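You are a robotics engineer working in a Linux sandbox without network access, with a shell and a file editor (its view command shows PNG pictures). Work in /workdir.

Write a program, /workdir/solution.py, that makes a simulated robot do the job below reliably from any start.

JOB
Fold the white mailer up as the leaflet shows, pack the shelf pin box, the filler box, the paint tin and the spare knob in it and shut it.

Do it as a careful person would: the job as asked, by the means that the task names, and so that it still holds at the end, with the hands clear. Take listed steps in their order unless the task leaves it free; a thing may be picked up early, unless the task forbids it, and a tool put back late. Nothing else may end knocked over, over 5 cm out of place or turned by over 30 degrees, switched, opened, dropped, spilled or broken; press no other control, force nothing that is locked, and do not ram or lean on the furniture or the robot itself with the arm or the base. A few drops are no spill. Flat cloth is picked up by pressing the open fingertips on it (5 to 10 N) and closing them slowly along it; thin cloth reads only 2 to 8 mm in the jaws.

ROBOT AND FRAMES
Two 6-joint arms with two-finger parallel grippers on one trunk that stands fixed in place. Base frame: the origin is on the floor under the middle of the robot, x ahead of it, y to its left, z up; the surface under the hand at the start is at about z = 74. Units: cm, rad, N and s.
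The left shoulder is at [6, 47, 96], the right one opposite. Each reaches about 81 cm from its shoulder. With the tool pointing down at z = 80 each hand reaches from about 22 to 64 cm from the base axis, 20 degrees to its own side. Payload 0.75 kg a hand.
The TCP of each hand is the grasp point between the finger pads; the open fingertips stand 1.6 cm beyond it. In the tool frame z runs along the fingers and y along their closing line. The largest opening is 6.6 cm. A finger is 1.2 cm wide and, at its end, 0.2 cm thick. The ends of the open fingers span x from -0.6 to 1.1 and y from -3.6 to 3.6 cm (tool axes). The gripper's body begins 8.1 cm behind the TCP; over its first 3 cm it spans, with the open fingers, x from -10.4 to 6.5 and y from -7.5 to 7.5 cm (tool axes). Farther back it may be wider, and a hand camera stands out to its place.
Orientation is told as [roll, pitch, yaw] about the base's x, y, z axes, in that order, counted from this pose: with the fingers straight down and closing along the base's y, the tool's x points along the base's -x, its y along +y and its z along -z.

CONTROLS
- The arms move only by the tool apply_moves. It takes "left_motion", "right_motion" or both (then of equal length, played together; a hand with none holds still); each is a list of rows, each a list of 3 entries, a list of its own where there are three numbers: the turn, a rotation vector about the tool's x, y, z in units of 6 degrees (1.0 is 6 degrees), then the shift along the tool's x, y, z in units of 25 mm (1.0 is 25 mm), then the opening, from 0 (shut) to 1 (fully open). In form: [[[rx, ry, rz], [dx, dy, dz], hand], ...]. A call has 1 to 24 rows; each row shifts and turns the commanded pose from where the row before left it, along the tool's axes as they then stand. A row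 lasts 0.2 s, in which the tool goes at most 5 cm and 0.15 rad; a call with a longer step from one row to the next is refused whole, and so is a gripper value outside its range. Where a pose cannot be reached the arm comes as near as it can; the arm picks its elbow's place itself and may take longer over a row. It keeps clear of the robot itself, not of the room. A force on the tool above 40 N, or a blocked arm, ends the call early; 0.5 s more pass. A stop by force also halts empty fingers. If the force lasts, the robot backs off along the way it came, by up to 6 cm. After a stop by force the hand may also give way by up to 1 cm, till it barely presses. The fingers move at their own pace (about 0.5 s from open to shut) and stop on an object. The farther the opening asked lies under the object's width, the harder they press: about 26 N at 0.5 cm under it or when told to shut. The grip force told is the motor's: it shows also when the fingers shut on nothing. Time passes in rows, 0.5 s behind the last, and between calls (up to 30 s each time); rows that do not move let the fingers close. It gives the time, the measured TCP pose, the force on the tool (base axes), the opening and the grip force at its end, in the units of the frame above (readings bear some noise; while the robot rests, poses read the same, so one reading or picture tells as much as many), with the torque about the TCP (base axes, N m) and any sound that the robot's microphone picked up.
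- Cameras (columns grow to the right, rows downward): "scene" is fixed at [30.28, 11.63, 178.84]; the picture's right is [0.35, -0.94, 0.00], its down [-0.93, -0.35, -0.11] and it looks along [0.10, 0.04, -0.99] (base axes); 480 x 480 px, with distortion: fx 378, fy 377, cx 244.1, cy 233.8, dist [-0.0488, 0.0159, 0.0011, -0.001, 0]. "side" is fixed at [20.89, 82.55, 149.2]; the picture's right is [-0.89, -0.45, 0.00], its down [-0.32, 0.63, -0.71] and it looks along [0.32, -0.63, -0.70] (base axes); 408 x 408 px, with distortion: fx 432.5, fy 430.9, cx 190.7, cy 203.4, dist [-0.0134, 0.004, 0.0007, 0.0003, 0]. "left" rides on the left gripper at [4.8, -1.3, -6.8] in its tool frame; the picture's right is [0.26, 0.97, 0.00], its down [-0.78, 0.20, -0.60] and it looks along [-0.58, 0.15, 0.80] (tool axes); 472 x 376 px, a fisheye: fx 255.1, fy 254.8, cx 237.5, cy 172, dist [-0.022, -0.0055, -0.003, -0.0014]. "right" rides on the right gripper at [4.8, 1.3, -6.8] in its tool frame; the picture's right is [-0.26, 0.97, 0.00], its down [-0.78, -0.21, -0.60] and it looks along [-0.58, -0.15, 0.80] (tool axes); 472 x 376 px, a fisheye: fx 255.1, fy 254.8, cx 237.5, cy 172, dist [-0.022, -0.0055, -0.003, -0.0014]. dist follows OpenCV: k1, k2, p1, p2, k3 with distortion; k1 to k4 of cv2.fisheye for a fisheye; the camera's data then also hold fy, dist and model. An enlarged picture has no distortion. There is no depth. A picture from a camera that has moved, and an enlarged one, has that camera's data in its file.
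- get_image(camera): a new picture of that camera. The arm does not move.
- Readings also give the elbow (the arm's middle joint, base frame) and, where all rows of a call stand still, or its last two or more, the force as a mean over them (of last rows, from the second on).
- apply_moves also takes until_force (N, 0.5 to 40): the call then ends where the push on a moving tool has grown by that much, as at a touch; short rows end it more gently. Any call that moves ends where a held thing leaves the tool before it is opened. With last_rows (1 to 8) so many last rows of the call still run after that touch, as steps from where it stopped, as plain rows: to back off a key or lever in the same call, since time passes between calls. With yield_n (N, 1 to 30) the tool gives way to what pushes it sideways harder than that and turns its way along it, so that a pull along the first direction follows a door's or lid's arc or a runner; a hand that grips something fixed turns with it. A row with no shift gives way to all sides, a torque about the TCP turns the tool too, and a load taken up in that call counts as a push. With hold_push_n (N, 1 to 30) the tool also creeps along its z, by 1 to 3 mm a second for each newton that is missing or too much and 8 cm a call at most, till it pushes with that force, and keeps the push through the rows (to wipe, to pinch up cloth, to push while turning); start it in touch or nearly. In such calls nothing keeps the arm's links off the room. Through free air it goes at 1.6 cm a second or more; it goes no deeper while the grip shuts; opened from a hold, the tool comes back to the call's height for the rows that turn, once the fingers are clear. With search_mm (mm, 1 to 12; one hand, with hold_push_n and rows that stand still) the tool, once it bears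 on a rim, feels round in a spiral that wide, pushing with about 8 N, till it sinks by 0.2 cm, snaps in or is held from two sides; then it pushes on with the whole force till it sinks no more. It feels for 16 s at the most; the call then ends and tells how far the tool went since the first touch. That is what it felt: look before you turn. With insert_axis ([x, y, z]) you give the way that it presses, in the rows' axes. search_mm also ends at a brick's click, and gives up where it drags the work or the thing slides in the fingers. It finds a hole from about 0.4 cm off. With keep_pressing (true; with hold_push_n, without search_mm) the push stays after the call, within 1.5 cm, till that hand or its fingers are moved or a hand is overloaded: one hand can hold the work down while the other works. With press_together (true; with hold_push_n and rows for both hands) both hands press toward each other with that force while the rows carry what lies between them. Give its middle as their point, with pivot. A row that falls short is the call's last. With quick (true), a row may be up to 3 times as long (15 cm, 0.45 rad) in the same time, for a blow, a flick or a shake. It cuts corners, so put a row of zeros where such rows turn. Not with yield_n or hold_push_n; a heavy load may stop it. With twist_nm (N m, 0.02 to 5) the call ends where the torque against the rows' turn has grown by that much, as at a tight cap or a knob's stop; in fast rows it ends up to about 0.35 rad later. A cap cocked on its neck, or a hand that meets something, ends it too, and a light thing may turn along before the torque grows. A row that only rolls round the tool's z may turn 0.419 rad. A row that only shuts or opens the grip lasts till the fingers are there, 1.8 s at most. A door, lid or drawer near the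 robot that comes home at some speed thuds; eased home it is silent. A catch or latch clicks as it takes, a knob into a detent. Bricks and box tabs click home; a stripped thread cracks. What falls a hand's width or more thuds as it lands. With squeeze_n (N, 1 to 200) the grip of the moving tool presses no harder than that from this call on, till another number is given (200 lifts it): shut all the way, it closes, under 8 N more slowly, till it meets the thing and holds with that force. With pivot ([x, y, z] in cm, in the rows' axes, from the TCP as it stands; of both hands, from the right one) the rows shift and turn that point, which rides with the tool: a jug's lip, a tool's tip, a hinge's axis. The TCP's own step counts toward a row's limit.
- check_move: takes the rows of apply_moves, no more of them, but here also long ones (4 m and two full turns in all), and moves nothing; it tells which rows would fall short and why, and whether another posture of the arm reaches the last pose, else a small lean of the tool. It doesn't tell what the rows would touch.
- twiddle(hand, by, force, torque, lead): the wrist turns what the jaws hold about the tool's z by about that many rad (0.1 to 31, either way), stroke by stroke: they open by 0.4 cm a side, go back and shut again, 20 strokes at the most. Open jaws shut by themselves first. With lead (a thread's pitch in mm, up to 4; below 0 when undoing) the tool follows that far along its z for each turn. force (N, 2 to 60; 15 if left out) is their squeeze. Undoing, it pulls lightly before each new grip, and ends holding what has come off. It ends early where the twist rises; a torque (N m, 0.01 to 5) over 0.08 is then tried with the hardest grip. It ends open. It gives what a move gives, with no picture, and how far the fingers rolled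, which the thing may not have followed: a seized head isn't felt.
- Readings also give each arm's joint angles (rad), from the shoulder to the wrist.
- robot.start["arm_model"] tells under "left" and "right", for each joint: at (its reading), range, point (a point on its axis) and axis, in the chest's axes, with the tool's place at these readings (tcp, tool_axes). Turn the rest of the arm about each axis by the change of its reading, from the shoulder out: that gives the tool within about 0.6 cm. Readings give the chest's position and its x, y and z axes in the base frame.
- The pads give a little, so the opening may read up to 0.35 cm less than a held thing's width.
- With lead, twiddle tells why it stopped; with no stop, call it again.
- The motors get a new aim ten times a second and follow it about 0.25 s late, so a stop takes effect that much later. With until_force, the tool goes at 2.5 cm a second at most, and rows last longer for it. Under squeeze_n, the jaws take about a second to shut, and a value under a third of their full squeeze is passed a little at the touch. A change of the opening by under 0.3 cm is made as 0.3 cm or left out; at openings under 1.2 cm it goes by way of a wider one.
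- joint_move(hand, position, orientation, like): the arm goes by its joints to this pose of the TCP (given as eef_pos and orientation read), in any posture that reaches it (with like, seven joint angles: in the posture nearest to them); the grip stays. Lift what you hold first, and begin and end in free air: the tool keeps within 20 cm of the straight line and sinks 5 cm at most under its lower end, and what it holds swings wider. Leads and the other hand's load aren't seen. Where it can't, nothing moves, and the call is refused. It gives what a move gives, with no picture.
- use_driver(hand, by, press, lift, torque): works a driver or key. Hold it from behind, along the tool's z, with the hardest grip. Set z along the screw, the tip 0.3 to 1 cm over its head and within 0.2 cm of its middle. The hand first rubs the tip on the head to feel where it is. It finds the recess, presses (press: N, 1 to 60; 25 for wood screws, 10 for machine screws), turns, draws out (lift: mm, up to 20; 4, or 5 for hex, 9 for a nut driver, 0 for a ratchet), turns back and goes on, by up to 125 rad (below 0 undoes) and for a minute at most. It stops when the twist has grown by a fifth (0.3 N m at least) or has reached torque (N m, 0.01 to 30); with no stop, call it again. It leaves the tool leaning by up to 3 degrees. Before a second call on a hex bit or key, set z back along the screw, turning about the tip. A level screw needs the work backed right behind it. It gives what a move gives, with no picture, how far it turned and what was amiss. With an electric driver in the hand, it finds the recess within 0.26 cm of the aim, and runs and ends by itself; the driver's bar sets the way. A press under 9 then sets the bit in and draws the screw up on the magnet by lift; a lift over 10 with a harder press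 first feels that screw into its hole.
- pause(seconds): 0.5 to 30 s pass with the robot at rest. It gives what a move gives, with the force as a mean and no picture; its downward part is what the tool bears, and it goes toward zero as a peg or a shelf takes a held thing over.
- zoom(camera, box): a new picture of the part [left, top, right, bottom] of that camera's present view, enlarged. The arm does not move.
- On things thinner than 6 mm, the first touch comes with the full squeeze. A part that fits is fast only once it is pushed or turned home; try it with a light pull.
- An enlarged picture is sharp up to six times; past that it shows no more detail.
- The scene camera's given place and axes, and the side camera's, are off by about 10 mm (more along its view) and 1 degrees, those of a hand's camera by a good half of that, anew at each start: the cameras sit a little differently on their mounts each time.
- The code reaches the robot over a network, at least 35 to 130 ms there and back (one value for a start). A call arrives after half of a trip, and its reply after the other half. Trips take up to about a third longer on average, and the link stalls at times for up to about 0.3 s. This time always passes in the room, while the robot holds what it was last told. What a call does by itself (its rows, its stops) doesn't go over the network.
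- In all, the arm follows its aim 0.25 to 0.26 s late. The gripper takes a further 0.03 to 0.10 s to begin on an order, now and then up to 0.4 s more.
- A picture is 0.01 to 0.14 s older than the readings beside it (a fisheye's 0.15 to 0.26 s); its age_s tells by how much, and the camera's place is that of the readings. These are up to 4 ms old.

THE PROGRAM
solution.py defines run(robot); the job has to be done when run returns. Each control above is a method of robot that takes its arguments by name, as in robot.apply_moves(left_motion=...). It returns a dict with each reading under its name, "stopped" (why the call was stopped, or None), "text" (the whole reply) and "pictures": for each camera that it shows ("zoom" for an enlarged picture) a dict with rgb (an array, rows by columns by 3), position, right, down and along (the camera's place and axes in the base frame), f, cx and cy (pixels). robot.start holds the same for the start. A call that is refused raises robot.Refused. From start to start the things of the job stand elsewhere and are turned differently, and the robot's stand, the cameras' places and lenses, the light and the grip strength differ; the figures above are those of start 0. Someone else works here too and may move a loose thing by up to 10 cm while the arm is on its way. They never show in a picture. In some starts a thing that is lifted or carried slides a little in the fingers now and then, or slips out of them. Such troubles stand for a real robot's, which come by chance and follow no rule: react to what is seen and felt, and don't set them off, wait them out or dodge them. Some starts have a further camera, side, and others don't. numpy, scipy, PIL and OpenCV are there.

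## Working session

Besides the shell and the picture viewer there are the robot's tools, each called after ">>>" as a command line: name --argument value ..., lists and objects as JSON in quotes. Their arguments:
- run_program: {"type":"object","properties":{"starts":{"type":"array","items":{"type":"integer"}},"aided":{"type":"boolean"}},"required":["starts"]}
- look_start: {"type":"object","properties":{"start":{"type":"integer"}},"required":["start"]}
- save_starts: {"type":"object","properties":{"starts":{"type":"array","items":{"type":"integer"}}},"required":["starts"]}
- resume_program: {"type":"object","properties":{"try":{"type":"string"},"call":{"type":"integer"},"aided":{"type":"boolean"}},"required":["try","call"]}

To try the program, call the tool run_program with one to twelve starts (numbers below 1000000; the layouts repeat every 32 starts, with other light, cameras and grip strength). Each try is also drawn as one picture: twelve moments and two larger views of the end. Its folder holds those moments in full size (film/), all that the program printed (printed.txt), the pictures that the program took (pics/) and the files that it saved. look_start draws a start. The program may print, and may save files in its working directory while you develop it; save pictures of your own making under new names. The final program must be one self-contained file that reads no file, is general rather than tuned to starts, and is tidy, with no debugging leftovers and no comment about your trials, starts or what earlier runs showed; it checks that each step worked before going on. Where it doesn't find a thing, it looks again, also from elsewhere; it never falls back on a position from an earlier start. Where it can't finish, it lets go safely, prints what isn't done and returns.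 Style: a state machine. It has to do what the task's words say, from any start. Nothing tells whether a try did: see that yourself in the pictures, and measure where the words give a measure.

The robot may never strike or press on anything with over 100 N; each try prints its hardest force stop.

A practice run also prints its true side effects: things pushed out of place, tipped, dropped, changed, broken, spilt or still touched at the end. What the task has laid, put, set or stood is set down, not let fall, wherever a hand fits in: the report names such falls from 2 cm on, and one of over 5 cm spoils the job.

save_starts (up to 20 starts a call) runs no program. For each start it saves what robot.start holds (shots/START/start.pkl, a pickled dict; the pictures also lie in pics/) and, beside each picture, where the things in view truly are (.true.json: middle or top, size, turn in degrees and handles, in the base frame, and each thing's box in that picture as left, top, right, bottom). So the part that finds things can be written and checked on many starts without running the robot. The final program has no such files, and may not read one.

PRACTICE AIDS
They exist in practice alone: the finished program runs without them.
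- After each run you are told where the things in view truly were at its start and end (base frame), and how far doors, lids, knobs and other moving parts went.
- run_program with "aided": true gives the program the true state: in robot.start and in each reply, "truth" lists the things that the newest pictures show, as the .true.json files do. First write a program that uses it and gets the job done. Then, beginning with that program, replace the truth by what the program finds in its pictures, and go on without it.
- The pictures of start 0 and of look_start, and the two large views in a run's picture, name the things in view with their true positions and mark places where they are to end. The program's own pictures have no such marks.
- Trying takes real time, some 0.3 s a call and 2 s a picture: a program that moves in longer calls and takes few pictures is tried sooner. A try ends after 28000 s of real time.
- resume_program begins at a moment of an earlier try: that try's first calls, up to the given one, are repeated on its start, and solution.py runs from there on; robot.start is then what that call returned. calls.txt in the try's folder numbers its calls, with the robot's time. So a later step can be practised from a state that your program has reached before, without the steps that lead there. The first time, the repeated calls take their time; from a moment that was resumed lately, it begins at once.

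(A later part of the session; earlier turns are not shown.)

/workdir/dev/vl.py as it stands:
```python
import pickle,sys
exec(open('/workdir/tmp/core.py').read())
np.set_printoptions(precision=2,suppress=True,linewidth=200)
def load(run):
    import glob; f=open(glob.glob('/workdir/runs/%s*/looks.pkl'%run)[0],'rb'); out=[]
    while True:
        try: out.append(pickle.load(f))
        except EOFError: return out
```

```bash
cd /workdir && cat src/75_pack.py
```

```text
# ---------------------------------------------------------------- the things to pack

GROUND = TABLE + .3    # about where things stand: on the table, in the tray or in the mailer
WOOD = np.array([1.15, .97, .72])    # the table's colour in white light
COMPASS = np.c_[np.cos(np.arange(24) * 15 * DEG), np.sin(np.arange(24) * 15 * DEG)]


def tints(picture, camera, clear, bare):
    """How warm, how green and how bright each pixel is, gauged by the wood at the bare points of the table."""
    rgb = cv2.GaussianBlur(picture['rgb'].astype(np.float32), (0, 0), 1.2)
    pixels = 6 * np.unique(np.round(project(picture, camera, bare[np.linalg.norm(bare - camera[:3, 3], axis=1) < 55]) / 6), axis=0)
    wood = np.vstack([sample(rgb, pixels)[sample(clear, pixels) > .99], 200 * WOOD]) + 1
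    wood = wood[wood[:, 0] > .6 * np.percentile(wood[:, 0], 80)]
    rgb = np.log(rgb / np.median(wood[np.argsort(wood[:, 2] / wood[:, 0])[:len(wood) * 3 // 4 + 1]], 0) * WOOD + .03)
    return rgb[..., 0] - rgb[..., 2], rgb[..., 1] - rgb[..., ::2].mean(2), rgb.mean(2)


class Item:
    """A thing to pack. Its frame lies under its middle, with x along it; sizes lists the ways in which it can lie."""

    def __init__(self, name, sizes, slot, colours, level):
        self.name, self.sizes, self.colours, self.level = name, sizes, colours, level
        self.slot = pose(spin(2, np.pi / 2), (*slot, 2 * HALF))
        self.size, self.frame, self.packed = sizes[0], None, False
        self.last, self.missed = None, []    # where it was seen last, and where a close look did not show it
        self.slack = 0.                      # how much of the room round the fingers is given up to get at it

    @property
    def round(self):
        return self.size[0] == self.size[1]

    def misses(self, point):
        return sum(np.linalg.norm(point[:2] - place) < 3 for place in self.missed)

    def opening(self, grip):
        return min(OPEN, self.size[int(abs(grip[1, 1]) > .5)] + 2.3 - min(self.slack, .9))

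    def fits(self, gap):
        return gap < OPEN - .3 and any(abs(gap - width) < .7 for width in self.size[:2])

    def outline(self, size=None):
        length, width, height = size or self.size
        ring = COMPASS if length == width else COMPASS / abs(COMPASS).max(1, keepdims=True)
        return np.vstack([np.insert(ring * [length / 2, width / 2], 2, z, 1) for z in (0, height)])

    def turns(self):
        """The turns about the upright that leave its shape as it is."""
        return pose(spin(2, np.arange(0, 360, 20 if self.round else 180) * DEG))

    def grips(self):
        """The hand's possible poses in the thing's frame."""
        turns = [spin(2, turn * DEG) @ spin(0, aside * DEG) @ spin(1, lean * DEG) @ DOWN
                 for turn in range(0, 360, 20 if self.round else 180)
                 for aside in ((0,) if self.round else (-7, 0, 7)) for lean in range(-40, 41, 5)]
        return [pose(R, max(1, self.size[2] - 1.2) * EZ + .4 * R[:, 2]) for R in turns]

    def blobs(self, tint, clear):
        """The pixels of each patch that has this thing's colour."""
        for mask in self.colours(*tint):
            mask = cv2.morphologyEx((mask * clear).astype(np.uint8), cv2.MORPH_CLOSE, disc(3))
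            cv2.drawContours(mask, [c for c in cv2.findContours(mask, cv2.RETR_LIST, cv2.CHAIN_APPROX_NONE)[0] if len(c) < 100], -1, 1, 3)
            count, labels, stats, _ = cv2.connectedComponentsWithStats(opened(mask, 9).astype(np.uint8))
            for k in range(1, count):
                if 120 < stats[k, 4] < 15000 and self.level[0] < np.median(tint[2][labels == k]) < self.level[1]:
                    yield np.argwhere(labels == k)[:, ::-1]

    def find(self, picture, camera, clear, tint, near):
        """Fits the thing's silhouette to each such patch and takes the best and nearest fit, if there is a good one."""
        table, fits = project(picture, camera, GRID).reshape(-1, 2), []
        for blob in self.blobs(tint, clear):
            start = GRID.reshape(-1, 3)[np.linalg.norm(table - blob.mean(0), axis=1).argmin()]
            extent, scale = (blob @ COMPASS.T).max(0), np.linalg.norm(start - camera[:3, 3]) / picture['f']
            if not .3 < len(blob) * scale ** 2 / (self.sizes[0][0] * self.sizes[0][1]) < 2.2:
                continue
            for size, yaw in itertools.product(self.sizes, (0, .8, 1.6, 2.4)):
                def frame(z):
                    return pose(spin(2, yaw + z[2]), (start[0] + z[0], start[1] + z[1], GROUND + z[3]))

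                def misfit(z):
                    pixels = project(picture, camera, apply(frame(z), self.outline(size)))
                    return np.r_[((pixels @ COMPASS.T).max(0) + z[4] - extent) * scale, 1.5 * z[3], .3 * z[4]]
                fit = least_squares(misfit, np.zeros(5), max_nfev=15)
                odd = (.12 * (size != self.sizes[0]) + .006 * np.linalg.norm(start[:2] - near[:2])
                       + .05 * self.misses(start))
                fits.append((np.sqrt(fit.cost / 12) + odd, size, frame(fit.x)))
        error, size, frame = min(fits, key=lambda fit: fit[0], default=(np.inf, None, None))
        if error < .4:
            self.size, self.frame, self.last, self.error = size, frame, frame[:3, 3], error
        return error < .4


class Knob(Item):
    """Stands on its wide head, with its narrow foot up."""

    def outline(self, size=None):
        points = super().outline(size)
        if (size or self.size) == self.sizes[0]:
            points = np.where(points[:, 2:] > 0, points * [.57, .57, 1], points + .55 * EZ)
        return points

    def fits(self, gap):
        return .7 < gap < 3.5


def make_items():
    def plain(warm, green, level):
        return (warm > np.where(level > -.3, -.22, -.14)) & (abs(green) < .12) & ((warm < .32) | (level < -1.5))

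    def banded(*tint):
        mask = opened(plain(*tint), 5).astype(np.uint8)
        return [plain(*tint), cv2.morphologyEx(mask, cv2.MORPH_CLOSE, disc(13))]

    return [Item('paint tin', [(3.5, 3.5, 2.2), (3.5, 2.2, 3.5)], (-.6, 2.4), banded, (-.9, 9)),
            Knob('spare knob', [(3, 3, 2.2), (2.8, 2.2, 2.7)], (-.6, -1.3), lambda *c: [plain(*c), plain(*c) & (c[2] < -1.3)], (-9, -.75)),
            Item('filler box', [(7.2, 2.4, 1.8), (7.2, 1.8, 2.4)], (-4.2, .4), lambda warm, green, _: [warm - 4 * green > .6], (-9, 9)),
            Item('shelf pin box', [(5.2, 3.6, 2), (5.2, 2, 3.6)], (3.6, .5), lambda _, green, __: [green > .17], (-9, 9))]


def lean_of(grip):
    return tuple(grip[2, :2].round(2))


def pick_poses(frames, grip):
    """Where the hand looks from, where it grips and how far it lifts."""
    at = frames @ grip
    return np.stack([at @ shift(z=-6.5), at, shift(z=7) @ at], -3)


class Packer(Folder):

    def __init__(self, robot):
        super().__init__(robot)
        self.items = make_items()
        self.carried = None    # the hand's side, the thing and where it was gripped

    def place_strokes(self, item, side):
        """The ways in which a hand can lower the thing into its slot."""
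        others = [apply(other.slot, other.outline()) for other in self.items if other.packed]
        strokes, gap = [], item.size[1] + .5
        for grip in item.grips():
            T = shift(z=.2) @ item.slot @ grip
            stroke = Stroke([shift(0, -5, 10) @ T, shift(z=7.5) @ T, T], gap, self.box.angles, ('floor',), grip=grip)
            stroke.ease = min([stroke.clearance(side) - .3] + [finger_distance(apply(inv(T), p), gap).min() + .5 for p in others])
            if stroke.ease > 0:
                strokes.append(stroke)
        return strokes

    def clutter(self, item):
        """Points on everything around the thing."""
        rim = along_lines([np.vstack([TRAY, TRAY[:1]])[:, :2] * .97], 1)[0] + 1.25 * EZ
        return np.vstack([apply(on_table(self.room.tray), rim), self.room.tall[self.room.tall[:, 1] < 30], apply(self.box.frame, card(self.box.angles)[::3])]
                         + [apply(other.frame, other.outline()[::2]) for other in self.items if other is not item and other.frame is not None])

    def pick_ease(self, arm, item, frames, grip, clutter):
        """How easily the arm takes the thing so from each of the frames, in each of its turns (negative: not at all)."""
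        poses = pick_poses(frames[..., None, :, :] @ item.turns(), grip)
        ease = np.minimum(reach_margin(arm.side, poses, 1) - .03, .25) * 4
        if (ease > 0).any():
            near = apply(inv(poses[ease > 0, 1]), clutter)
            room = np.minimum(finger_distance(near, item.opening(grip)) + item.slack / 4, body_distance(arm.side, near) - 1).min(-1)
            over = arm_distance(arm.side, inverse(arm.side, poses[ease > 0, :2]), clutter[clutter[:, 2] > TABLE + 5]).min(-1)
            ease[ease > 0] = np.min([ease[ease > 0], room, (over - 1) / 2], 0)
        return ease

    def best_pick(self, arm, item, frame, grip, clutter):
        """The best of those for one frame, and the frame turned to suit."""
        ease = self.pick_ease(arm, item, frame, grip, clutter)
        return ease.max(), frame @ item.turns()[ease.argmax()]

    def place_options(self, arm, item):
        """For each lean of the grip, the arm's easiest way to lower the thing into its slot, and how easy it is."""
        frame = self.box.frame
        options = [(min(4 * (self.margin(arm, stroke, frame) - .03), .3 + stroke.ease), stroke) for stroke in self.place_strokes(item, arm.side)]
        options = sorted([option for option in options if option[0] > 0 and self.is_free(arm, option[1], frame)], key=lambda option: option[0])
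        return list({lean_of(stroke.grip): (ease, stroke) for ease, stroke in options}.values())

    def best_transfer(self, arm, item, options, clutter):
        """The arm's easiest way to pack the thing: its ease, its stroke and the frame to pick from."""
        ways = [(min(ease, pick_ease), stroke, turned) for ease, stroke in options
                for pick_ease, turned in [self.best_pick(arm, item, item.frame, stroke.grip, clutter)]]
        return max(ways, key=lambda way: way[0] + .3 * way[1].ease * (way[0] > 0), default=(-1, None, None))

    def best_relay(self, giver, item, options, clutter):
        """How this arm can set the thing down for the other to pack: the frame to pick from, the grip and that place."""
        for turn in (0, np.pi / 2)[:1 + (item.size[0] < OPEN - 1)]:
            grips = pose(spin(2, turn)) @ list({lean_of(grip): grip for grip in item.grips() if abs(grip[1, 1]) > .999}.values())
            picks = [(ease, frame, grip) for grip in grips for ease, frame in [self.best_pick(giver, item, item.frame, grip, clutter)] if ease > 0]
            if picks and options:
                break
        else:
            return None
        spots = np.meshgrid(np.arange(self.room.front + 6, 52, 2), np.arange(-16, 21, 2), np.arange(0, 1 if item.round else 180, 30) * DEG)
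        places = shift(z=GROUND - TABLE) @ on_table(np.stack(spots, -1).reshape(-1, 3))
        beside = abs(apply(inv(places), clutter[clutter[:, 2] < TABLE + 5])[..., :2]) - np.divide(item.size[:2], 2)
        places = places[np.maximum(*columns(beside)).min(1) > 1.3]
        eases = np.max([np.minimum(ease, self.pick_ease(giver.partner, item, places, stroke.grip, clutter).max(1))
                        for ease, stroke in options], 0)
        places, eases = places[eases > .1], eases[eases > .1]
        if not len(places):
            return None
        eases = np.array([np.minimum(np.minimum(eases, ease), self.pick_ease(giver, item, places, grip, clutter).max(1)) for ease, _, grip in picks])
        i, k = np.unravel_index((eases + .5 * (eases > 0) * [[abs(grip[2, 2])] for _, _, grip in picks]).argmax(), eases.shape)
        _, frame, grip = picks[i]
        return (frame, grip, self.best_pick(giver, item, places[k], grip, clutter)[1]) if eases[i, k] > 0 else None

    def spot_items(self, arm, items, near):
        """Takes a picture with this hand; gives those of the things that it shows."""
        picture = arm.picture()
        view = picture, arm.pose() @ arm.mount, clear_of_fingers(picture, arm.mount)
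        tint = tints(*view, GRID[(self.room.free > 3) & (abs(GRID[..., 0] - self.room.front - 21) < 18)])
        self.spot_tray(*view, tint[0])
        return [item for item in items if item.find(*view, tint, near)]

    def spot_tray(self, picture, camera, clear, warm):
        view, was = TopView(picture, camera), self.room.tray
        evidence = view.seen * sample(clear * (warm < -.3) - clear * (warm > .3), view.pixels)
        spot, score = view.find(evidence, [TRAY], was, 14, was[2] + np.arange(-30, 31, 3) * DEG)
        if score > .52:
            self.room.place_tray(spot)

    def seek(self, item):
        """Looks for a thing where it was last, in the tray, and all round; one that is nowhere else fell into the mailer."""
        tray = self.room.tray[:2]
        last = tray if item.last is None else item.last[:2]
        for place in [last, tray, *(last + 11 * COMPASS[::4]), self.box.spot[:2], *(last + 24 * COMPASS[2::4])]:
            arm = self.right if place[1] < 6 else self.left
            poses = self.vantages(arm, np.r_[place, TABLE], 29, 34)[0]
            if len(poses):
                self.make_room(arm)
                self.travel(arm, min(poses[:25], key=lambda T: (T @ arm.mount)[2, :3] @ SIGHT), OPEN, 1)
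                if item in self.spot_items(arm, [other for other in self.items if other.frame is None and not other.packed], place):
                    return
        item.packed = item.last is not None and self.over_mailer(item.last, 2)
        if not item.packed:
            item.missed = []
            raise Trouble('the %s is not in sight' % item.name)

    def take(self, arm, item, frame, grip):
        """Looks at the thing from close by and picks it up; False if it has to be planned for anew."""
        self.make_room(arm)
        for _ in range(4):
            self.travel(arm, pick_poses(frame, grip)[0], OPEN, 1)
            if not self.spot_items(arm, [item], frame[:, 3]):
                item.missed.append(frame[:2, 3])
                if item.misses(frame[:, 3]) > 2:    # it has been seen here again and again from farther off
                    break
                item.frame = None
                return False
            aimed_at, frame = frame, min(item.frame @ item.turns(), key=lambda F: np.linalg.norm(F[:3, 0] - frame[:3, 0]))
            if np.linalg.norm(gap_between(aimed_at, frame) * [1, 1, 1, 5, 5, 5]) < 1.5:
                break
            if reach_margin(arm.side, pick_poses(frame, grip), 1) < 0:
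                return False
        _, at, lifted = pick_poses(frame, grip)
        for T in (at @ shift(z=-2.5), at):
            arm.line(T, item.opening(grip), speed=1.2)
            arm.settle()
        arm.jaws(0, 10, 7)
        item.frame = None
        if not item.fits(arm.gap):
            raise Trouble('the %s is not between the fingers' % item.name)
        arm.gripping, item.offset = True, shift(*(inv(at) @ arm.pose())[:3, 3] * [1, 0, 1])
        self.carried = arm.side, item, at
        self.note('taken', arm=arm, snap=False)
        arm.line(lifted)
        return True

    def put_down(self, arm, item, poses):
        """Goes down through the poses and lets go, making sure first that the thing is still held."""
        for T, speed in zip(poses[-2:], (2, 1)):
            bore = arm.force[2]
            arm.line(T @ item.offset, speed=speed)
            if not item.fits(arm.gap):
                raise Trouble('the %s has slipped out' % item.name)
            if arm.force[2] < max(bore, 0) + 10:
                arm.settle()
        arm.gripping, self.carried = False, None
        arm.jaws(arm.gap + .8)
        self.note('put', arm=arm)
        arm.line(shift(z=8) @ arm.aimed_pose())

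    def put_back(self):
        """After trouble on the way: sets a thing that is still held down where it came from, or notes where it fell."""
        side, item, at = self.carried
        arm = self.arms[side]
        arm.wait(1)
        item.last, item.missed = arm.pose()[:3, 3], []
        if item.fits(arm.gap):
            arm.resync()
            arm.gripping, item.last = True, at[:3, 3]
            self.travel(arm, shift(z=7) @ at, 0, 1)
            self.put_down(arm, item, [shift(z=7) @ at, at])
        self.carried = None

    def over_mailer(self, point, margin=0.):
        return within(PANELS['floor'].outline, apply(inv(self.box.frame), [point])[:, :2], -margin)[0]

    def pack(self, item):
        """Takes the thing a step nearer to its slot: finds it, packs it, hands it over or brings the mailer to suit."""
        if item.frame is None:
            return self.seek(item)
        clutter = self.clutter(item)
        options = {arm: self.place_options(arm, item) for arm in self.arms.values()}
        (ease, stroke, frame), arm = max([(self.best_transfer(arm, item, options[arm], clutter), arm) for arm in options],
                                         key=lambda way: way[0][0])
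        if ease > 0:
            if self.take(arm, item, frame, stroke.grip):
                self.travel(arm, self.box.frame @ stroke.poses[0], 0, 1)
                self.box.disturb(.4, 1.5)
                if not self.box.look(arm):
                    self.box.disturb(3, 8)
                    self.overview(arm)
                    self.travel(arm, self.box.frame @ stroke.poses[0], 0, 1)
                self.put_down(arm, item, self.box.frame @ stroke.poses)
                item.packed = True
            return
        if self.over_mailer(item.frame[:3, 3]):
            item.slot, item.frame, item.packed = inv(self.box.frame) @ item.frame, None, True
            return
        for arm in (self.right, self.left):
            way = self.best_relay(arm, item, options[arm.partner], clutter)
            if way:
                frame, grip, place = way
                if self.take(arm, item, frame, grip):
                    poses = pick_poses(place, grip)[:0:-1]
                    self.travel(arm, poses[0], 0, 1)
                    self.put_down(arm, item, poses)
                    item.frame = place
                return
        strokes = self.place_strokes(item, 'left')
        item.frame, item.slack = None if item.slack else item.frame, item.slack + .3
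        self.make_room(self.left)
        self.bring(strokes, self.suitable(strokes) * (SPOTS[..., 1] > min(self.box.spot[1] + 9, 36)))
```

```bash
cd /workdir && grep -nE "taken|put|packing|things" runs/067_start43/log.txt | cut -c1-260 | head -40; cat dev/it.py
```

```text
165:STATE pack_things t=738 n=433 cpu=40 wall=973
167:STATE pack_things t=745 n=437 cpu=41 wall=978
169:  taken@444 gap 3.36 Fz 4 TRUE [41.7, 9.9, 74.1] -88 
170:  put@451 gap 4.14 Fz 2 TRUE [41.7, 9.9, 74.1] -88 
171:STATE pack_things t=767 n=452 cpu=42 wall=1001
173:  taken@461 gap 3.39 Fz 3 TRUE [41.7, 9.9, 74.1] -88 
175:  put@473 gap 4.14 Fz 2 TRUE [41.7, 9.9, 74.1] -88 
176:STATE pack_things t=803 n=474 cpu=43 wall=1034
178:  taken@483 gap 2.88 Fz 2 TRUE [41.7, 9.9, 74.1] -88 
179:  put@493 gap 3.69 Fz 3 TRUE [41.7, 9.9, 74.1] -88 
180:STATE pack_things t=834 n=494 cpu=45 wall=1064
182:  taken@503 gap 2.88 Fz 4 TRUE [41.9, 9.9, 74.1] -88 
184:  put@513 gap 3.69 Fz 0 TRUE [41.9, 9.9, 74.1] -88 
185:STATE pack_things t=867 n=514 cpu=46 wall=1099
187:  taken@524 gap 2.31 Fz 2 TRUE [41.9, 9.9, 74.1] -88 
188:  put@530 gap 3.12 Fz 3 TRUE [41.9, 9.9, 74.1] -88 
189:STATE pack_things t=896 n=531 cpu=47 wall=1128
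191:  taken@541 gap 2.37 Fz 4 TRUE [41.9, 9.9, 74.1] -88 
193:  put@551 gap 3.18 Fz 4 TRUE [41.9, 9.9, 74.1] -88 
194:STATE pack_things t=928 n=552 cpu=48 wall=1159
196:  taken@561 gap 3.51 Fz 3 TRUE [41.9, 9.9, 74.1] -88 
197:  put@567 gap 4.32 Fz 2 TRUE [41.9, 9.9, 74.1] -88 
198:STATE pack_things t=952 n=568 cpu=49 wall=1182
200:  taken@578 gap 3.66 Fz 4 TRUE [41.9, 9.9, 74.1] -88 
202:  put@589 gap 4.32 Fz 0 TRUE [41.9, 9.9, 74.1] -88 
203:STATE pack_things t=984 n=590 cpu=50 wall=1222
exec(open('/workdir/dev/off.py').read())
import sys,io,contextlib
for a in sys.argv[1:]:
    run,s=a.split('_')
    with contextlib.redirect_stdout(io.StringIO()): j=load('%s_start%s/'%(run,s))
    T=j.truth; m=T['white mailer']; F=inv(on_table([*m['centre'][:2],m['yaw']*DEG]))
    print(a,'L=%.0f'%T['white mailer lid']['now'],' | '.join('%s %s y%.0f t%.0f z%s'%(it.name.split()[-2],apply(F,[T[it.name]['centre']])[0][:2].round(1),wrap((T[it.name]['yaw']-m['yaw'])*DEG)/DEG,T[it.name].get('tilt',0),np.round(np.array(T[it.name]['foot_top_z'])-74,1)) for it in j.items))
```

View /workdir/runs/067_start43/m2.png

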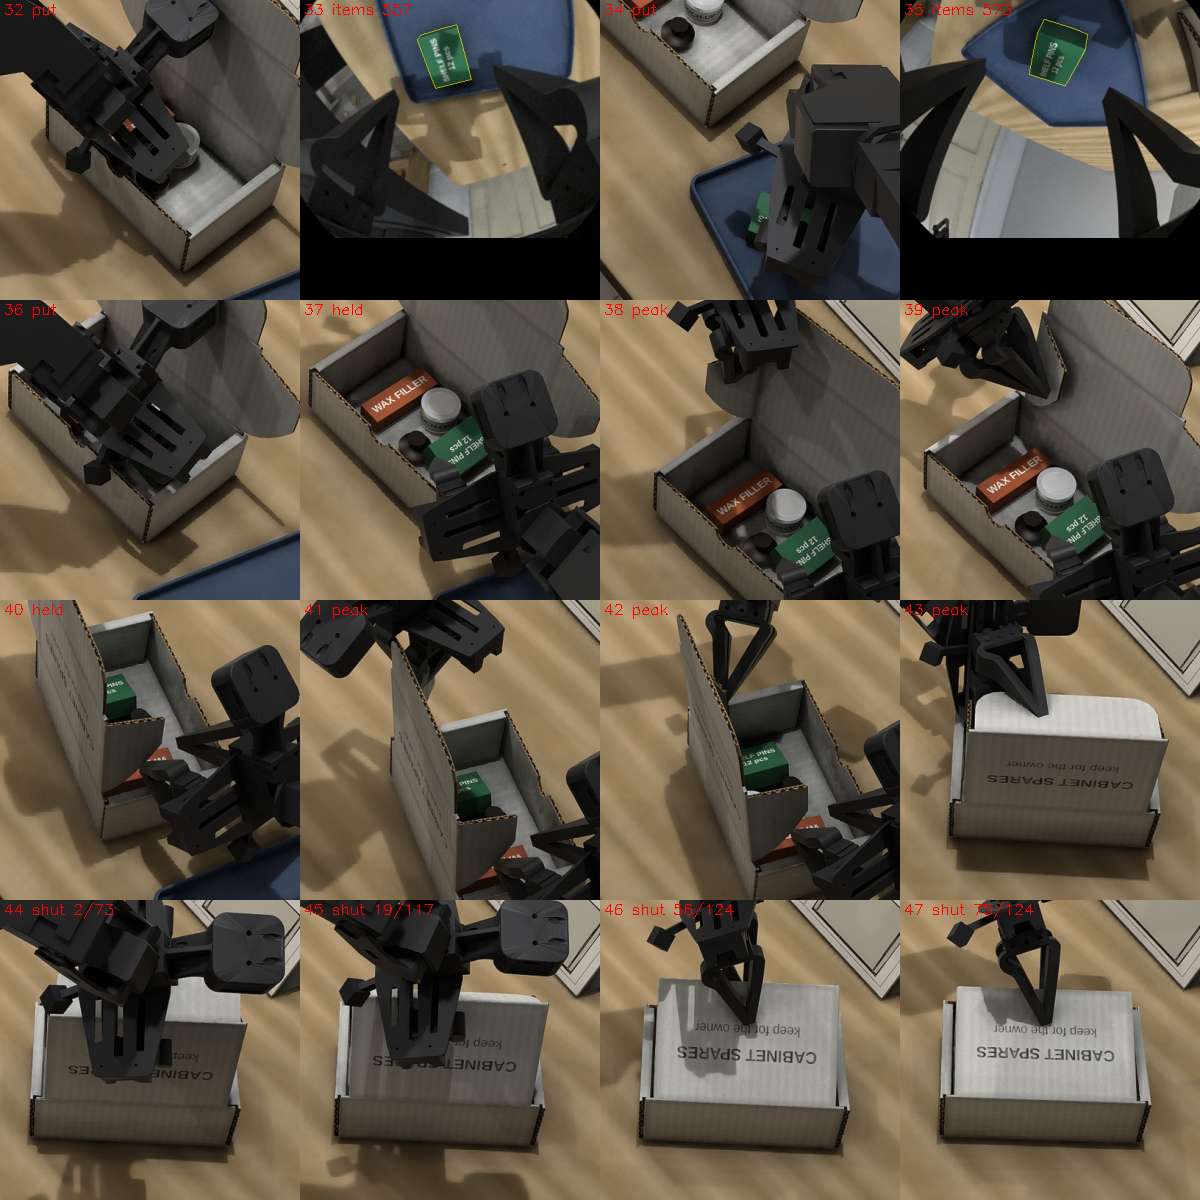

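```bash
cd /workdir && OMP_NUM_THREADS=1 python dev/it.py 067_36 067_42 067_43 067_44 067_45 067_46 067_47 067_48 067_49 067_50 067_53 067_63 2>&1 | tail -40; cat src/20_model.py
```

```text
067_36 L=91 paint [-1.   2.6] y-60 t0 z[0.3 2.5] | spare [-0.5 -1.2] y-163 t0 z[0.3 2.5] | filler [-4.4  0.8] y89 t0 z[0.3 2.1] | pin [3.8 0.9] y-91 t0 z[0.3 2.3]
067_42 L=91 paint [-0.5  2.7] y-17 t0 z[0.3 2.5] | spare [-0.9 -2.8] y166 t118 z[-0.8  3.9] | filler [-4.9  0.3] y86 t0 z[0.3 2.1] | pin [3.4 0.7] y90 t0 z[0.3 2.3]
067_43 L=91 paint [-0.7  2.9] y54 t0 z[0.3 2.5] | spare [ 0.5 -1.4] y3 t0 z[0.3 2.5] | filler [-4.   0.9] y88 t0 z[0.3 2.1] | pin [3.7 0.9] y-89 t16 z[0.3 3.2]
067_44 L=91 paint [-0.3  2.9] y169 t0 z[0.3 2.5] | spare [-1.2 -0.6] y-93 t0 z[0.3 2.5] | filler [-4.   0.6] y88 t0 z[0.3 2.1] | pin [3.9 0.8] y90 t0 z[0.3 2.3]
067_45 L=91 paint [-1.2  2.8] y142 t0 z[0.3 2.5] | spare [-1.  -1.1] y62 t0 z[0.3 2.5] | filler [-4.7  0.7] y-92 t0 z[0.3 2.1] | pin [3.4 1. ] y92 t0 z[0.3 2.3]
067_46 L=91 paint [-0.4  3.4] y145 t0 z[0.3 2.5] | spare [-0.8 -1.4] y-94 t0 z[0.3 2.5] | filler [-4.3  1.5] y88 t0 z[0.3 2.1] | pin [3.7 0.7] y89 t0 z[0.3 2.3]
067_47 L=91 paint [-0.8  3.1] y130 t0 z[0.3 2.5] | spare [-0.7 -2.2] y-161 t0 z[0.3 2.5] | filler [-4.3  0.9] y87 t0 z[0.3 2.1] | pin [3.4 1. ] y87 t0 z[0.3 2.3]
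067_48 L=91 paint [-1.   2.4] y74 t0 z[0.3 2.5] | spare [-0.4 -0.9] y3 t0 z[0.3 2.5] | filler [-4.   0.6] y-91 t0 z[0.3 2.1] | pin [3.9 0.7] y90 t0 z[0.3 2.3]
067_49 L=91 paint [-1.   2.8] y112 t0 z[0.3 2.5] | spare [-0.8 -1.3] y125 t0 z[0.3 2.5] | filler [-4.6  0.6] y-93 t0 z[0.3 2.1] | pin [ 3.  -0.1] y90 t0 z[0.3 2.3]
067_50 L=91 paint [-0.8  2.9] y-179 t0 z[0.3 2.5] | spare [-1.1 -0.5] y-18 t0 z[0.3 2.5] | filler [-4.6  0.4] y-92 t0 z[0.3 2.1] | pin [ 3.6 -0. ] y93 t0 z[0.3 2.3]
067_53 L=91 paint [-0.7  3.5] y56 t0 z[0.3 2.5] | spare [-0.1 -0.3] y51 t0 z[0.3 2.5] | filler [-4.9  1.1] y-91 t0 z[0.3 2.1] | pin [3.8 1.4] y-94 t0 z[0.3 2.3]
067_63 L=91 paint [-0.3  2.1] y41 t0 z[0.3 2.5] | spare [-0.8 -1.2] y55 t0 z[0.3 2.5] | filler [-4.  0.] y-91 t0 z[0.3 2.1] | pin [4.2 0.6] y-93 t0 z[0.3 2.3]


# ---------------------------------------------------------------- the mailer

HALF = .15


class Panel:
    """A piece of the blank, as it lies when flat: its crease, its cut edges and its outline."""

    def __init__(self, parent, crease, out, cuts, outline=None):
        self.parent = parent
        self.crease = np.array([*crease, HALF])
        self.out = np.array([*out, 0.])
        self.axis = np.cross(self.out, EZ)
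        self.cuts = [np.array(c, float) for c in cuts]
        corners = np.vstack(self.cuts) if outline is None else np.array(outline)
        self.outline = cv2.convexHull(corners.astype(np.float32))[:, 0].astype(float)


def make_panels():
    def mirror(line, sx, sy):
        return [(sx * x, sy * y) for x, y in (line if sx * sy > 0 else line[::-1])]

    def oblong(x0, x1, y0, y1):
        return [(x0, y0), (x1, y0), (x1, y1), (x0, y1)]

    slot = [(7.97, 1.72), (7.97, 3.98), (8.43, 3.98), (8.43, 1.72), (7.97, 1.72)]
    notch = [(-1.08 * np.cos(t), -11.2 + 1.08 * np.sin(t)) for t in np.linspace(0, np.pi, 7)]
    tuck = [(7.31, 21.85), (7.27, 25.03), (6.96, 25.97), (6.12, 26.76), (5.04, 27.05)]
    ear = [(8.6, 5.77), (13.16, 5.77), (13.53, 6.14), (13.54, 9.44), (11.05, 10.86), (8.6, 11.04)]
    wing = [(7.82, 11.57), (8.7, 11.77), (9.75, 12.38), (10.75, 13.31), (11.77, 14.61), (12.66, 16),
            (12.68, 19.42), (7.82, 21.13)]
    inner = [(20.99, 1.98), (21.28, 2.07), (21.28, 3.6), (20.99, 3.69), (20.99, 4.83), (15.31, 5.12)]
    panels = {
        'floor': Panel(None, (0, 0), (1, 0), [mirror(slot, a, b) for a in (1, -1) for b in (1, -1)],
                       oblong(-8.83, 8.83, -5.4, 5.4)),
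        'front': Panel('floor', (0, -5.4), (0, -1), [[(-8.5, -11.2), *notch, (8.5, -11.2)]],
                       oblong(-8.5, 8.5, -11.2, -5.4)),
        'back': Panel('floor', (0, 5.4), (0, 1), [], oblong(-8.5, 8.5, 5.4, 11.2)),
        'lid': Panel('back', (0, 11.2), (0, 1), [], oblong(-7.75, 7.75, 11.2, 21.7)),
        'tuck': Panel('lid', (0, 21.7), (0, 1), [tuck + mirror(tuck, -1, 1)])}
    for s, n in ((1, 'R'), (-1, 'L')):
        panels['front ear ' + n] = Panel('front', (s * 8.49, -8), (s, 0), [mirror(ear, s, -1)])
        panels['back ear ' + n] = Panel('back', (s * 8.49, 8), (s, 0), [mirror(ear, s, 1)])
        panels['wing ' + n] = Panel('lid', (s * 7.75, 16), (s, 0), [mirror(wing, s, 1)])
        panels['outer ' + n] = Panel('floor', (s * 8.83, 0), (s, 0),
                                     [mirror([(14.64, 5.55), (8.83, 5.55)], s, b) for b in (1, -1)])
        panels['top ' + n] = Panel('outer ' + n, (s * 14.64, 0), (s, 0), [], oblong(s * 14.64, s * 15.31, -5.15, 5.15))
        panels['inner ' + n] = Panel('top ' + n, (s * 15.31, 0), (s, 0), [mirror(mirror(inner, 1, -1) + inner, s, 1)])
    return panels


PANELS = make_panels()
NAMES = list(PANELS)
INDEX = {name: i for i, name in enumerate(NAMES)}
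SIGN = {'R': 1, 'L': -1}
EARS = [name for name in NAMES if ' ear ' in name]
RAISED = 19.5    # a finger fits under a panel that stands this steep
OPPOSITE = {'R': 'L', 'L': 'R'}


def side_names(n):
    return ['outer ' + n, 'top ' + n, 'inner ' + n]


def closed_side(n):
    return {**dict.fromkeys(['front', 'back', 'front ear ' + n, 'back ear ' + n, 'outer ' + n], 89.5), 'top ' + n: 84, 'inner ' + n: 96}


def carried_by(name):
    """Which panels turn along when this one's crease is folded."""
    def hangs(n):
        return n == name or n is not None and hangs(PANELS[n].parent)
    return np.array([hangs(n) for n in NAMES])


CARRIED = np.array([carried_by(name) for name in NAMES])


@functools.lru_cache(20000)
def folded(name, angle):
    return about(PANELS[name].crease, PANELS[name].axis * angle * DEG)


def placed(angles):
    """Each panel's move from the flat blank into the mailer's frame; angles in degrees by name."""
    moves = [np.eye(4)]
    for name in NAMES[1:]:
        moves.append(moves[INDEX[PANELS[name].parent]] @ folded(name, float(angles.get(name, 0))))
    return np.array(moves)


def moved(moves, points, owner):
    return np.einsum('nij,nj->ni', moves[owner, :3, :3], points) + moves[owner, :3, 3]


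def within(outline, xy, margin=0.):
    edge = unit(np.roll(outline, -1, 0) - outline)
    return (edge[:, 0] * (xy[:, None, 1] - outline[:, 1]) - edge[:, 1] * (xy[:, None, 0] - outline[:, 0]) >= margin).all(1)


def along_lines(lines, step):
    """Points on lines of the flat blank, with the outward normals there."""
    points, normals = [], []
    for line in lines:
        for a, b in zip(line[:-1], line[1:]):
            length = np.linalg.norm(b - a)
            if length > .4:
                n = max(1, int(length / step))
                points += [[*(a + (k + .5) / n * (b - a)), HALF] for k in range(n)]
                normals += [[(b - a)[1] / length, (a - b)[0] / length, 0]] * n
    return np.reshape(points, (-1, 3)), np.reshape(normals, (-1, 3))


def card_points(step):
    """Points all over the card, and the panel of each."""
    grid = np.stack(np.meshgrid(np.arange(-21, 21.1, step), np.arange(-11, 27, step)), -1).reshape(-1, 2)
    parts = [np.vstack([np.insert(grid[within(p.outline, grid, .3)], 2, HALF, 1), np.insert(p.outline, 2, HALF, 1),
                        along_lines([np.vstack([p.outline, p.outline[:1]])], step * .7)[0]]) for p in PANELS.values()]
    return np.vstack(parts), np.repeat(np.arange(len(parts)), [len(p) for p in parts])


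CARD, CARD_OWNER = card_points(1.5)


def card(angles):
    return moved(placed(angles), CARD, CARD_OWNER)


def faces(angles):
    return [apply(move, np.insert(panel.outline, 2, HALF, 1)) for move, panel in zip(placed(angles), PANELS.values())]


def on_panel(name, tip, toward_wrist):
    """The hand's pose, on the flat blank, for a pinch of that panel by its faces."""
    return aimed([*tip, HALF], -np.array([*toward_wrist, 0.]), EZ)


def sprung_back(angle):
    """Where a crease comes to rest after it was held at this angle."""
    return max(0., min(angle - 16, .59 * angle))
```

```bash
cd /workdir && cat dev/off.py; cat dev/hook.py 2>/dev/null | head -220; ls dev
```

```text
exec(open('/workdir/dev/vl.py').read())
import json,os,time
FORMED={'front':89,'back':89,**{k+' '+n:v for n in 'LR' for k,v in(('outer',90),('top',88),('inner',92),('front ear',90),('back ear',90))}}
def job(n,cls,angles={}):
    st=pickle.load(open(f'/workdir/shots/{n}/start.pkl','rb')); T={t['name']:t for t in json.load(open(f'/workdir/shots/{n}/pics/000_scene.true.json'))['things']}
    r=type('R',(),dict(start=st))(); j=cls(r); P=st['pictures']['scene']; M=T['white mailer']; j.box.x[:3]=[*M['centre'][:2],M['yaw']*DEG]
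    j.room=Room(TopView(P,camera_pose(P)),j.box.spot,j.box.angles); j.box.expect(angles,1); j.items=make_items()
    for it in j.items: t=T[it.name]; it.frame=shift(z=.4)@on_table([*t['centre'][:2],t['yaw']*DEG])
    if 'shallow blue tray' in T: t=T['shallow blue tray']; j.room.tray=np.array([*t['centre'][:2],t['yaw']*DEG])
    return j
def load(d,n=None):
    import glob
    f=open((glob.glob('/workdir/runs/%s'%d+'*'*(d[-1]!='/')) if isinstance(d,str) else ['/workdir/tmp/d%d'%d])[0]+'/states.pkl','rb')
    while True:
        try: k,v=pickle.load(f)
        except EOFError: break
        if k=='room': room=v
        else:
            S=v
            if k==n: break
    j=Job(type('R',(),dict(start=pickle.load(open('/workdir/shots/0/start.pkl','rb'))))()); j.__dict__.update(S['j']); j.box.__dict__.update(S['box']); j.room=Room.__new__(Room); j.room.__dict__.update(room); j.room.taken=j.room.free_above<=0; j.truth=S['truth']
    for i,d in zip(j.items,S['items']): i.__dict__.update(d)
    for k,a in j.arms.items(): a.__dict__.update(S['arms'][k]); a.sample=j.robot.start['pictures'][k]
    print('spot',j.box.spot/[1,1,DEG],'front',j.room.front,'tray',j.room.tray[:2],'leaflet',j.room.tall[:,:2].min(0),j.room.tall[:,1].max(),{''.join(w[0] for w in k.split()):round(v) for k,v in j.box.angles.items() if abs(v)>1 and k not in j.box.locked}); return j
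def show(tag,w):
    print(tag,(w>.1).sum(),' '.join('%d:%d'%(y,c) for y,c in zip(range(-180,180,10),(w>.1).sum((0,1))) if c), *((SPOTS[w>.1].min(0)[:2],SPOTS[w>.1].max(0)[:2]) if (w>.1).any() else ''))
def pic(f):
    P=json.load(open(f+'.json')); P['rgb']=cv2.imread(f+'.png')[...,::-1].copy(); return P
def rebuilt(run,n,home,spot,angles,f='010_scene'):
    j=job(n,Job); P=pic('/workdir/runs/%s/pics/%s'%(run,f)); v=TopView(P,camera_pose(P)); flat=dict.fromkeys(NAMES[1:],0.); t=np.array(home)*[1,1,DEG]
    sp=v.find(v.only(v.white),faces(flat),t,6,t[2]+np.arange(-5,6,5)*DEG)[0]; j.room=Room(TopView(P,shift(*(t-sp)[:2])@camera_pose(P)),t,flat)
    j.box.x[:3]=np.array(spot)*[1,1,DEG]; j.box.expect(angles,1); print('front',j.room.front,'tray',j.room.tray[:2],'leaflet',j.room.tall[:,:2].min(0),j.room.tall[:,1].max()); return j


# ======== dev hook
import pickle, os
np.set_printoptions(precision=2,suppress=True,linewidth=200)
TN={'front':'front wall','back':'back wall','lid':'lid','tuck':'tuck flap'}
for s_,w_ in(('L','left'),('R','right')):
    TN.update({'front ear '+s_:w_+' front ear','back ear '+s_:w_+' back ear','wing '+s_:w_+' lid wing','outer '+s_:w_+' outer wall','top '+s_:w_+' wall top','inner '+s_:w_+' inner wall'})
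SN={k:''.join(w[0] for w in k.split()) if ' ' in k else k[0].upper() for k in TN}
_print=print; LOG=open('log.txt','w')
BASE_=globals().get('BASE',0)
def print(*a,**k): _print(*a,**k,file=LOG,flush=True)
OPT=dict(truth=False,looks=False,snap=True,say=True)
class Spy:
    def __init__(s,r):
        s.r=r; s.start=r.start; s.Refused=r.Refused; s.truth={}; s.fresh=set(); s.t=0; s.n=0; s.fake=getattr(r,'fake',0) is True; s.take(r.start)
        if 'left_eef_pos' not in s.start: s.start=s.pause(seconds=.5)
    def take(s,r):
        s.t=r.get('time',s.t)
        if 'right_torque' in r: s.last=r
        if r.get('truth'): s.fresh={t['name'] for t in r['truth']}
        for t in r.get('truth',[]): s.truth[t['name']]=t
        for w in r.get('text','').splitlines() if 'left_torque' in r and not s.fake else ():
            if w.strip() and not re.match(r'time:|left_|right_|chest|heard|.*joints allow|stops so far|.*\.png',w): print('  TEXT',s.n,w[:260])
        if OPT.get('calls') and 'left_torque' in r: print('  call',s.n,r['time'],r['left_joint angles'],r['left_wrist_force'])
        for w in re.findall(r'(?im)^.*(?:sound|click|heard|thud).*$',r.get('text','')): print('  SOUND',s.n,w[:150])
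        return r
    def __getattr__(s,k):
        def f(**a): s.n+=1; return s.take(getattr(s.r,k)(**a))
        return f
    def angles(s): return {k:s.truth['white mailer '+v]['now'] for k,v in TN.items() if 'white mailer '+v in s.truth}
    def spot(s): t=s.truth['white mailer']; return np.array([*t['centre'][:2],t['yaw']*DEG])
    def say(s):
        if 'white mailer' not in s.truth: return ''
        t=s.truth['white mailer']
        return 'TRUE %s %.0f%s '%(t['centre'],t['yaw'],' tilt %d'%t['tilt'] if t['tilt'] else '')+' '.join('%s=%.0f%s'%(SN[k],v,'' if 'white mailer '+TN[k] in s.fresh else '?') for k,v in s.angles().items() if abs(v)>1.5 and not(JOB and k in JOB[0].box.locked and 78<v<102))
IMS=[]
def keep(im,tag=''):
    im=cv2.resize(np.ascontiguousarray(im[...,::-1]),(300,int(300*im.shape[0]/im.shape[1])),interpolation=cv2.INTER_AREA); im=np.vstack([im,np.zeros((300-im.shape[0],300,3),np.uint8)])
    cv2.putText(im,'%d %s'%(len(IMS),tag),(3,14),0,.5,(0,0,255),1); IMS.append(im); k=(len(IMS)-1)//16; L=IMS[16*k:]
    cv2.imwrite('m%s.png'%(k or ''),np.vstack([np.hstack((L+[L[0]*0]*3)[i:i+4]) for i in range(0,len(L),4)]))
def drawn(P,f):
    im=P['rgb'].copy()
    for u,g in zip(f['pixels'],f['good']) if f else (): cv2.circle(im,tuple(int(v+.5) for v in u),1,(0,200,0) if g>.2 else (255,0,0),-1)
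    return im
_fit,_look=Tracker.search,Tracker.look
def fit_(s,arm,P):
    s.was=s.frame; f=_fit(s,arm,P); s.last=(P,f); a=f['fitter'] if f else EdgeFit(P,*s.prior(arm,s.hand(arm))); s.args=dict(picture=P,camera=a.camera,pivot=a.pivot,angles=dict(a.angles),spread=a.spread); return f
DUMP=open('looks.pkl','wb')
FZ=np.random.default_rng(int(os.environ['FUZZ'])) if os.environ.get('FUZZ') else None
def fuzz(s,r):
    j=JOB[0]; s.x[:3]+=np.minimum(s.slide,[1,1,.1])*.6*FZ.normal(size=3); r.r.pried=FZ.uniform(20,30)
    for k,v in s.angles.items():
        if s.doubt[k]>8 and v!=12 and k not in s.locked and not(k=='lid' and v>80): s.angles[k]=v+FZ.normal()*2-6*(k in('front','back') and v==41)
    if FZ.random()<.012 and not j.holding and r.n>20 and traceback.extract_stack()[-3].name=='look':
        for _ in range(50):
            a=FZ.uniform(0,7); t=s.spot+np.r_[np.array([np.cos(a),np.sin(a)])*FZ.uniform(4,10),FZ.normal()*.2]
            if j.room.margin(s.angles,on_table(t))>-1: s.x[:3]=t; print('MOVED',t/[1,1,DEG]); LIMIT['troubles']+=1; raise Unseen('moved')
def look_(s,arm):
    r=arm.robot
    if r.fake and FZ: fuzz(s,r)
    if r.fake: s.slide=np.zeros(3); s.outcomes=[]; s.doubt=dict.fromkeys(s.doubt,1); s.angles={k:(r.r.pried if v==12 else v) for k,v in s.angles.items()}; return True
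    ok=_look(s,arm); P,f=s.last
    T={k:v for k,v in r.angles().items() if 'white mailer '+TN[k] in r.fresh}
    if OPT['looks'] or not ok or any(abs(s.angles[k]-v)>8 and s.doubt[k]<3 and k not in s.locked for k,v in T.items()): keep(drawn(P,f),'look %d'%r.n)
    if OPT['say'] or not ok: print('  look%d%s %s %.2f/%d est %s %.0f'%(r.n,arm.side[0],'' if ok else 'FAIL',f['share'] if f else 0,f['good'].sum() if f else 0,s.x[:2].round(1),wrap(s.x[2])/DEG),' '.join('%s=%.0f~%.0f'%(SN[k],v,s.doubt[k]) for k,v in s.angles.items() if k not in s.locked and (abs(v-T.get(k,v))>3 if T else abs(v)>1.5)),r.say())
    rec=dict(s.args,truth=T,n=r.n,side=arm.side,frame=s.was,spot=r.spot() if 'white mailer' in r.fresh else None)
    pickle.dump(rec,DUMP); DUMP.flush(); save()
    return ok
Tracker.search,Tracker.look=fit_,look_
def rt(j,tag,side='right'):
    r=j.robot; a=j.arms[side]; a.read({**r.last,'text':''}); T=j.box.hand(a)
    print('  ',tag,side[0],'at',T[:3,3].round(2),'tilt %.1f'%(T[2,1]/DEG),'cmd',(wrap(a.q-inverse(side,a.command,a.wrist))/DEG).round(1),'F',a.force.round(),'M',j.box.frame[:3,:3].T@r.last[side+'_torque'])
def note(s,tag,cam='side',half=60,arm=None,at=(0,0,3),snap=True):
    r=s.robot; arm=arm or s.left
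    if r.fake: return
    if OPT['snap'] and snap:
        P=r.start['pictures'].get(cam) if 'pictures' in r.start else None
        P=s.cams.get(cam) or s.cams['scene']; cam=cam if cam in s.cams else 'scene'
        u,v=np.clip(project(P,camera_pose(P),(arm.pose()[:3,3]*.6+apply(s.box.frame,[at])[0]*.4)[None])[0],half,P['rgb'].shape[0]-half)
        keep(r.zoom(camera=cam,box=[int(x) for x in(u-half,v-half,u+half,v+half)])['pictures']['zoom']['rgb'],tag)
    else: r.get_image(camera=arm.side)
    print('  %s@%d gap %.2f Fz %.0f'%(tag,r.n,arm.gap,arm.force[2]),r.say()); save()
Hands.note=note
_drag=Hands.drag
def drag_(s,handle,back,cell,start):
    print('drag by',handle.name,'to',SPOTS[cell]/[1,1,DEG]); _drag(s,handle,back,cell,start)
Hands.drag=drag_
_spot=Packer.spot_items; NP=[0]
def spot_(s,arm,items,near):
    r=s.robot
    if r.fake:
        for it in items:
            if it.frame is None: t=r.truth[it.name]; it.frame=shift(z=.4)@on_table([*t['centre'][:2],t['yaw']*DEG])
        return items
    P=arm.picture(); arm.picture=lambda:P; out=_spot(s,arm,items,near); del arm.picture; im=P['rgb'].copy(); txt=''
    pickle.dump(dict(picture=P,camera=arm.pose()@arm.mount,mount=arm.mount,near=near,n=r.n,truth={k:r.truth[k] for k in r.fresh}),open('items.pkl','ab'))
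    for it in items:
        t=r.truth.get(it.name)
        if it in out:
            cv2.polylines(im,[cv2.convexHull(project(P,arm.pose()@arm.mount,apply(it.frame,it.outline())).astype(np.int32))],True,(255,255,0),1)
            txt+=' | %s e%.2f %s%s'%(it.name.split()[-2],it.error,(it.frame[:3,3]-([*t['centre'][:2],t['foot_top_z'][0]] if t else 0)).round(1),' LYING'*(it.size!=it.sizes[0]))
        else: txt+=' | %s NONE'%it.name
    keep(im,'items %d'%r.n); print('  items%d%s'%(r.n,arm.side[0]),txt); save(); return out
Packer.spot_items=spot_
JOB=[]; SAVED=open('states.pkl','wb'); ROOMS=[]
def save():
    if not JOB or JOB[0].room is None: return
    j=JOB[0]; drop=lambda o,*k:{a:b for a,b in o.__dict__.items() if a not in k}
    if j.room is not None and not(ROOMS and ROOMS[-1] is j.room): ROOMS.append(j.room); pickle.dump(('room',j.room.__dict__),SAVED)
    pickle.dump((j.robot.n,dict(j=drop(j,'robot','arms','left','right','box','room','cams','items','carried','upset'),items=[drop(i,'colours') for i in j.items],box=drop(j.box,'arms','last','args'),arms={k:drop(a,'robot','picture','sample','partner') for k,a in j.arms.items()},
        cams={k:{**c,'rgb':np.zeros(c['rgb'].shape[:2]+(0,))} for k,c in j.cams.items()},truth=j.robot.truth)),SAVED); SAVED.flush()
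def begin(robot,cls):
    r=Spy(robot)
    if r.fake: Item.fits=Knob.fits=lambda s,g:True
    j=cls(r); j.cams={}; JOB.append(j)
    if 'STATE' in globals():
        import zlib,base64; room,S=pickle.loads(zlib.decompress(base64.b64decode(STATE)))
        j.__dict__.update(S['j']); j.box.__dict__.update(S['box']); j.cams=S['cams']; r.truth=S['truth']; j.room=Room.__new__(Room); j.room.__dict__.update(room); j.room.taken=j.room.free_above<=0
        for i,d in zip(j.items,S.get('items',[])): i.__dict__.update({k:v for k,v in d.items() if k!='slot'})
        for k,a in j.arms.items():
            a.__dict__.update(S['arms'][k]); a.sample=a.picture()
            if r.fake: r.r.p[k]=apply(a.command,[-TIP])[0]; r.r.R[k]=a.command[:3,:3]; r.r.st[k+'_joint angles']=list(np.insert(a.q,2,0))
        print('restored',r.say()); return j
    j.cams={c:p for c,p in r.start['pictures'].items() if c in('side','scene')}
    return j
import time,traceback
_step=Job.step; LIMIT=dict(troubles=int(os.environ.get('TROUBLES',8)),stop=None)
def step_(s):
    print('STATE',s.state,'t=%.0f n=%d cpu=%.0f wall=%.0f'%(s.robot.t,s.robot.n,time.process_time(),time.time()-T0)); save()
    if s.state==LIMIT['stop']: raise SystemExit
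    _step(s)
    if s.upset:
        print('   at',' < '.join('%s'%f.name for f in traceback.extract_tb(s.upset.__traceback__)[::-1][:7]),type(s.upset).__name__); s.note('trouble'); save(); LIMIT['troubles']-=1
        if LIMIT['troubles']<0: raise GiveUp('dev limit')
Job.step=step_; T0=time.time()
_reach=Hands.reach
def reach_(s,arm,stroke): print(' stroke',getattr(stroke,'name',''),{SN[k]:round(v) for k,v in stroke.rest.items()},'w%d m%.2f'%(stroke.wrist,s.margin(arm,stroke,s.box.frame))); _reach(s,arm,stroke)
Hands.reach=reach_
_survey=Hands.survey
def survey_(j,*a):
    r=j.robot
    if not r.fake: print(' survey'); return _survey(j,*a)
    if j.room is None:
        P=j.cams['scene']; v=TopView(P,camera_pose(P)); flat=dict.fromkeys(NAMES[1:],0.); t=r.r.home; sp=v.find(v.only(v.white),faces(flat),t,6,t[2]+np.arange(-5,6,5)*DEG)[0]
        j.room=Room(TopView(P,shift(*(t-sp)[:2])@camera_pose(P)),t,flat); j.box.x[:3]=r.spot()
        if FZ:
            j.room.front+=FZ.normal()*.7; j.room.place_tray(j.room.tray+FZ.normal(size=3)*[.5,.5,.03])
            for _ in range(200*(FZ.random()<.7)):
                t=FZ.uniform([34,19,-np.pi],[51,45,np.pi]); p=apply(on_table(t),card(flat))
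                if j.room.margin(flat,on_table(t))>0 and p[:,0].min()>j.room.front+1: j.box.x[:3]=t; break
            print('HOME',j.box.spot/[1,1,DEG])
    j.park(j.right); j.overview(j.left)
Hands.survey=survey_
all.sh
b.sh
dbg.py
e1.py
e2.py
e3.py
e4.py
e5.py
e6.py
e7.py
e8.py
ed.py
fake.py
fcal.py
final.py
fz.sh
hook.py
i1.py
i2.py
i3.py
i4.py
i5.py
i6.py
i7.py
i8.py
it.py
it2.py
j1.py
j2.py
j3.py
j4.py
j5.py
j6.py
lg.sh
lib0.py
lib1.py
mont.py
off.py
p1.py
p2.py
p3.py
p4.py
p5.py
p6.py
pk.py
pp.py
probe.py
prof.sh
r.sh
s1.py
s2.py
s3.py
s4.py
s5.py
s6.py
state.py
sum.py
t1.py
t10.py
t11.py
t12.py
t13.py
t14.py
t15.py
t16.py
t17.py
t18.py
t19.py
t2.py
t20.py
t3.py
t4.py
t5.py
t6.py
t7.py
t8.py
t9.py
top.py
v1.py
v2.py
v3.py
v4.py
vis0.py
vl.py
x1.py
```

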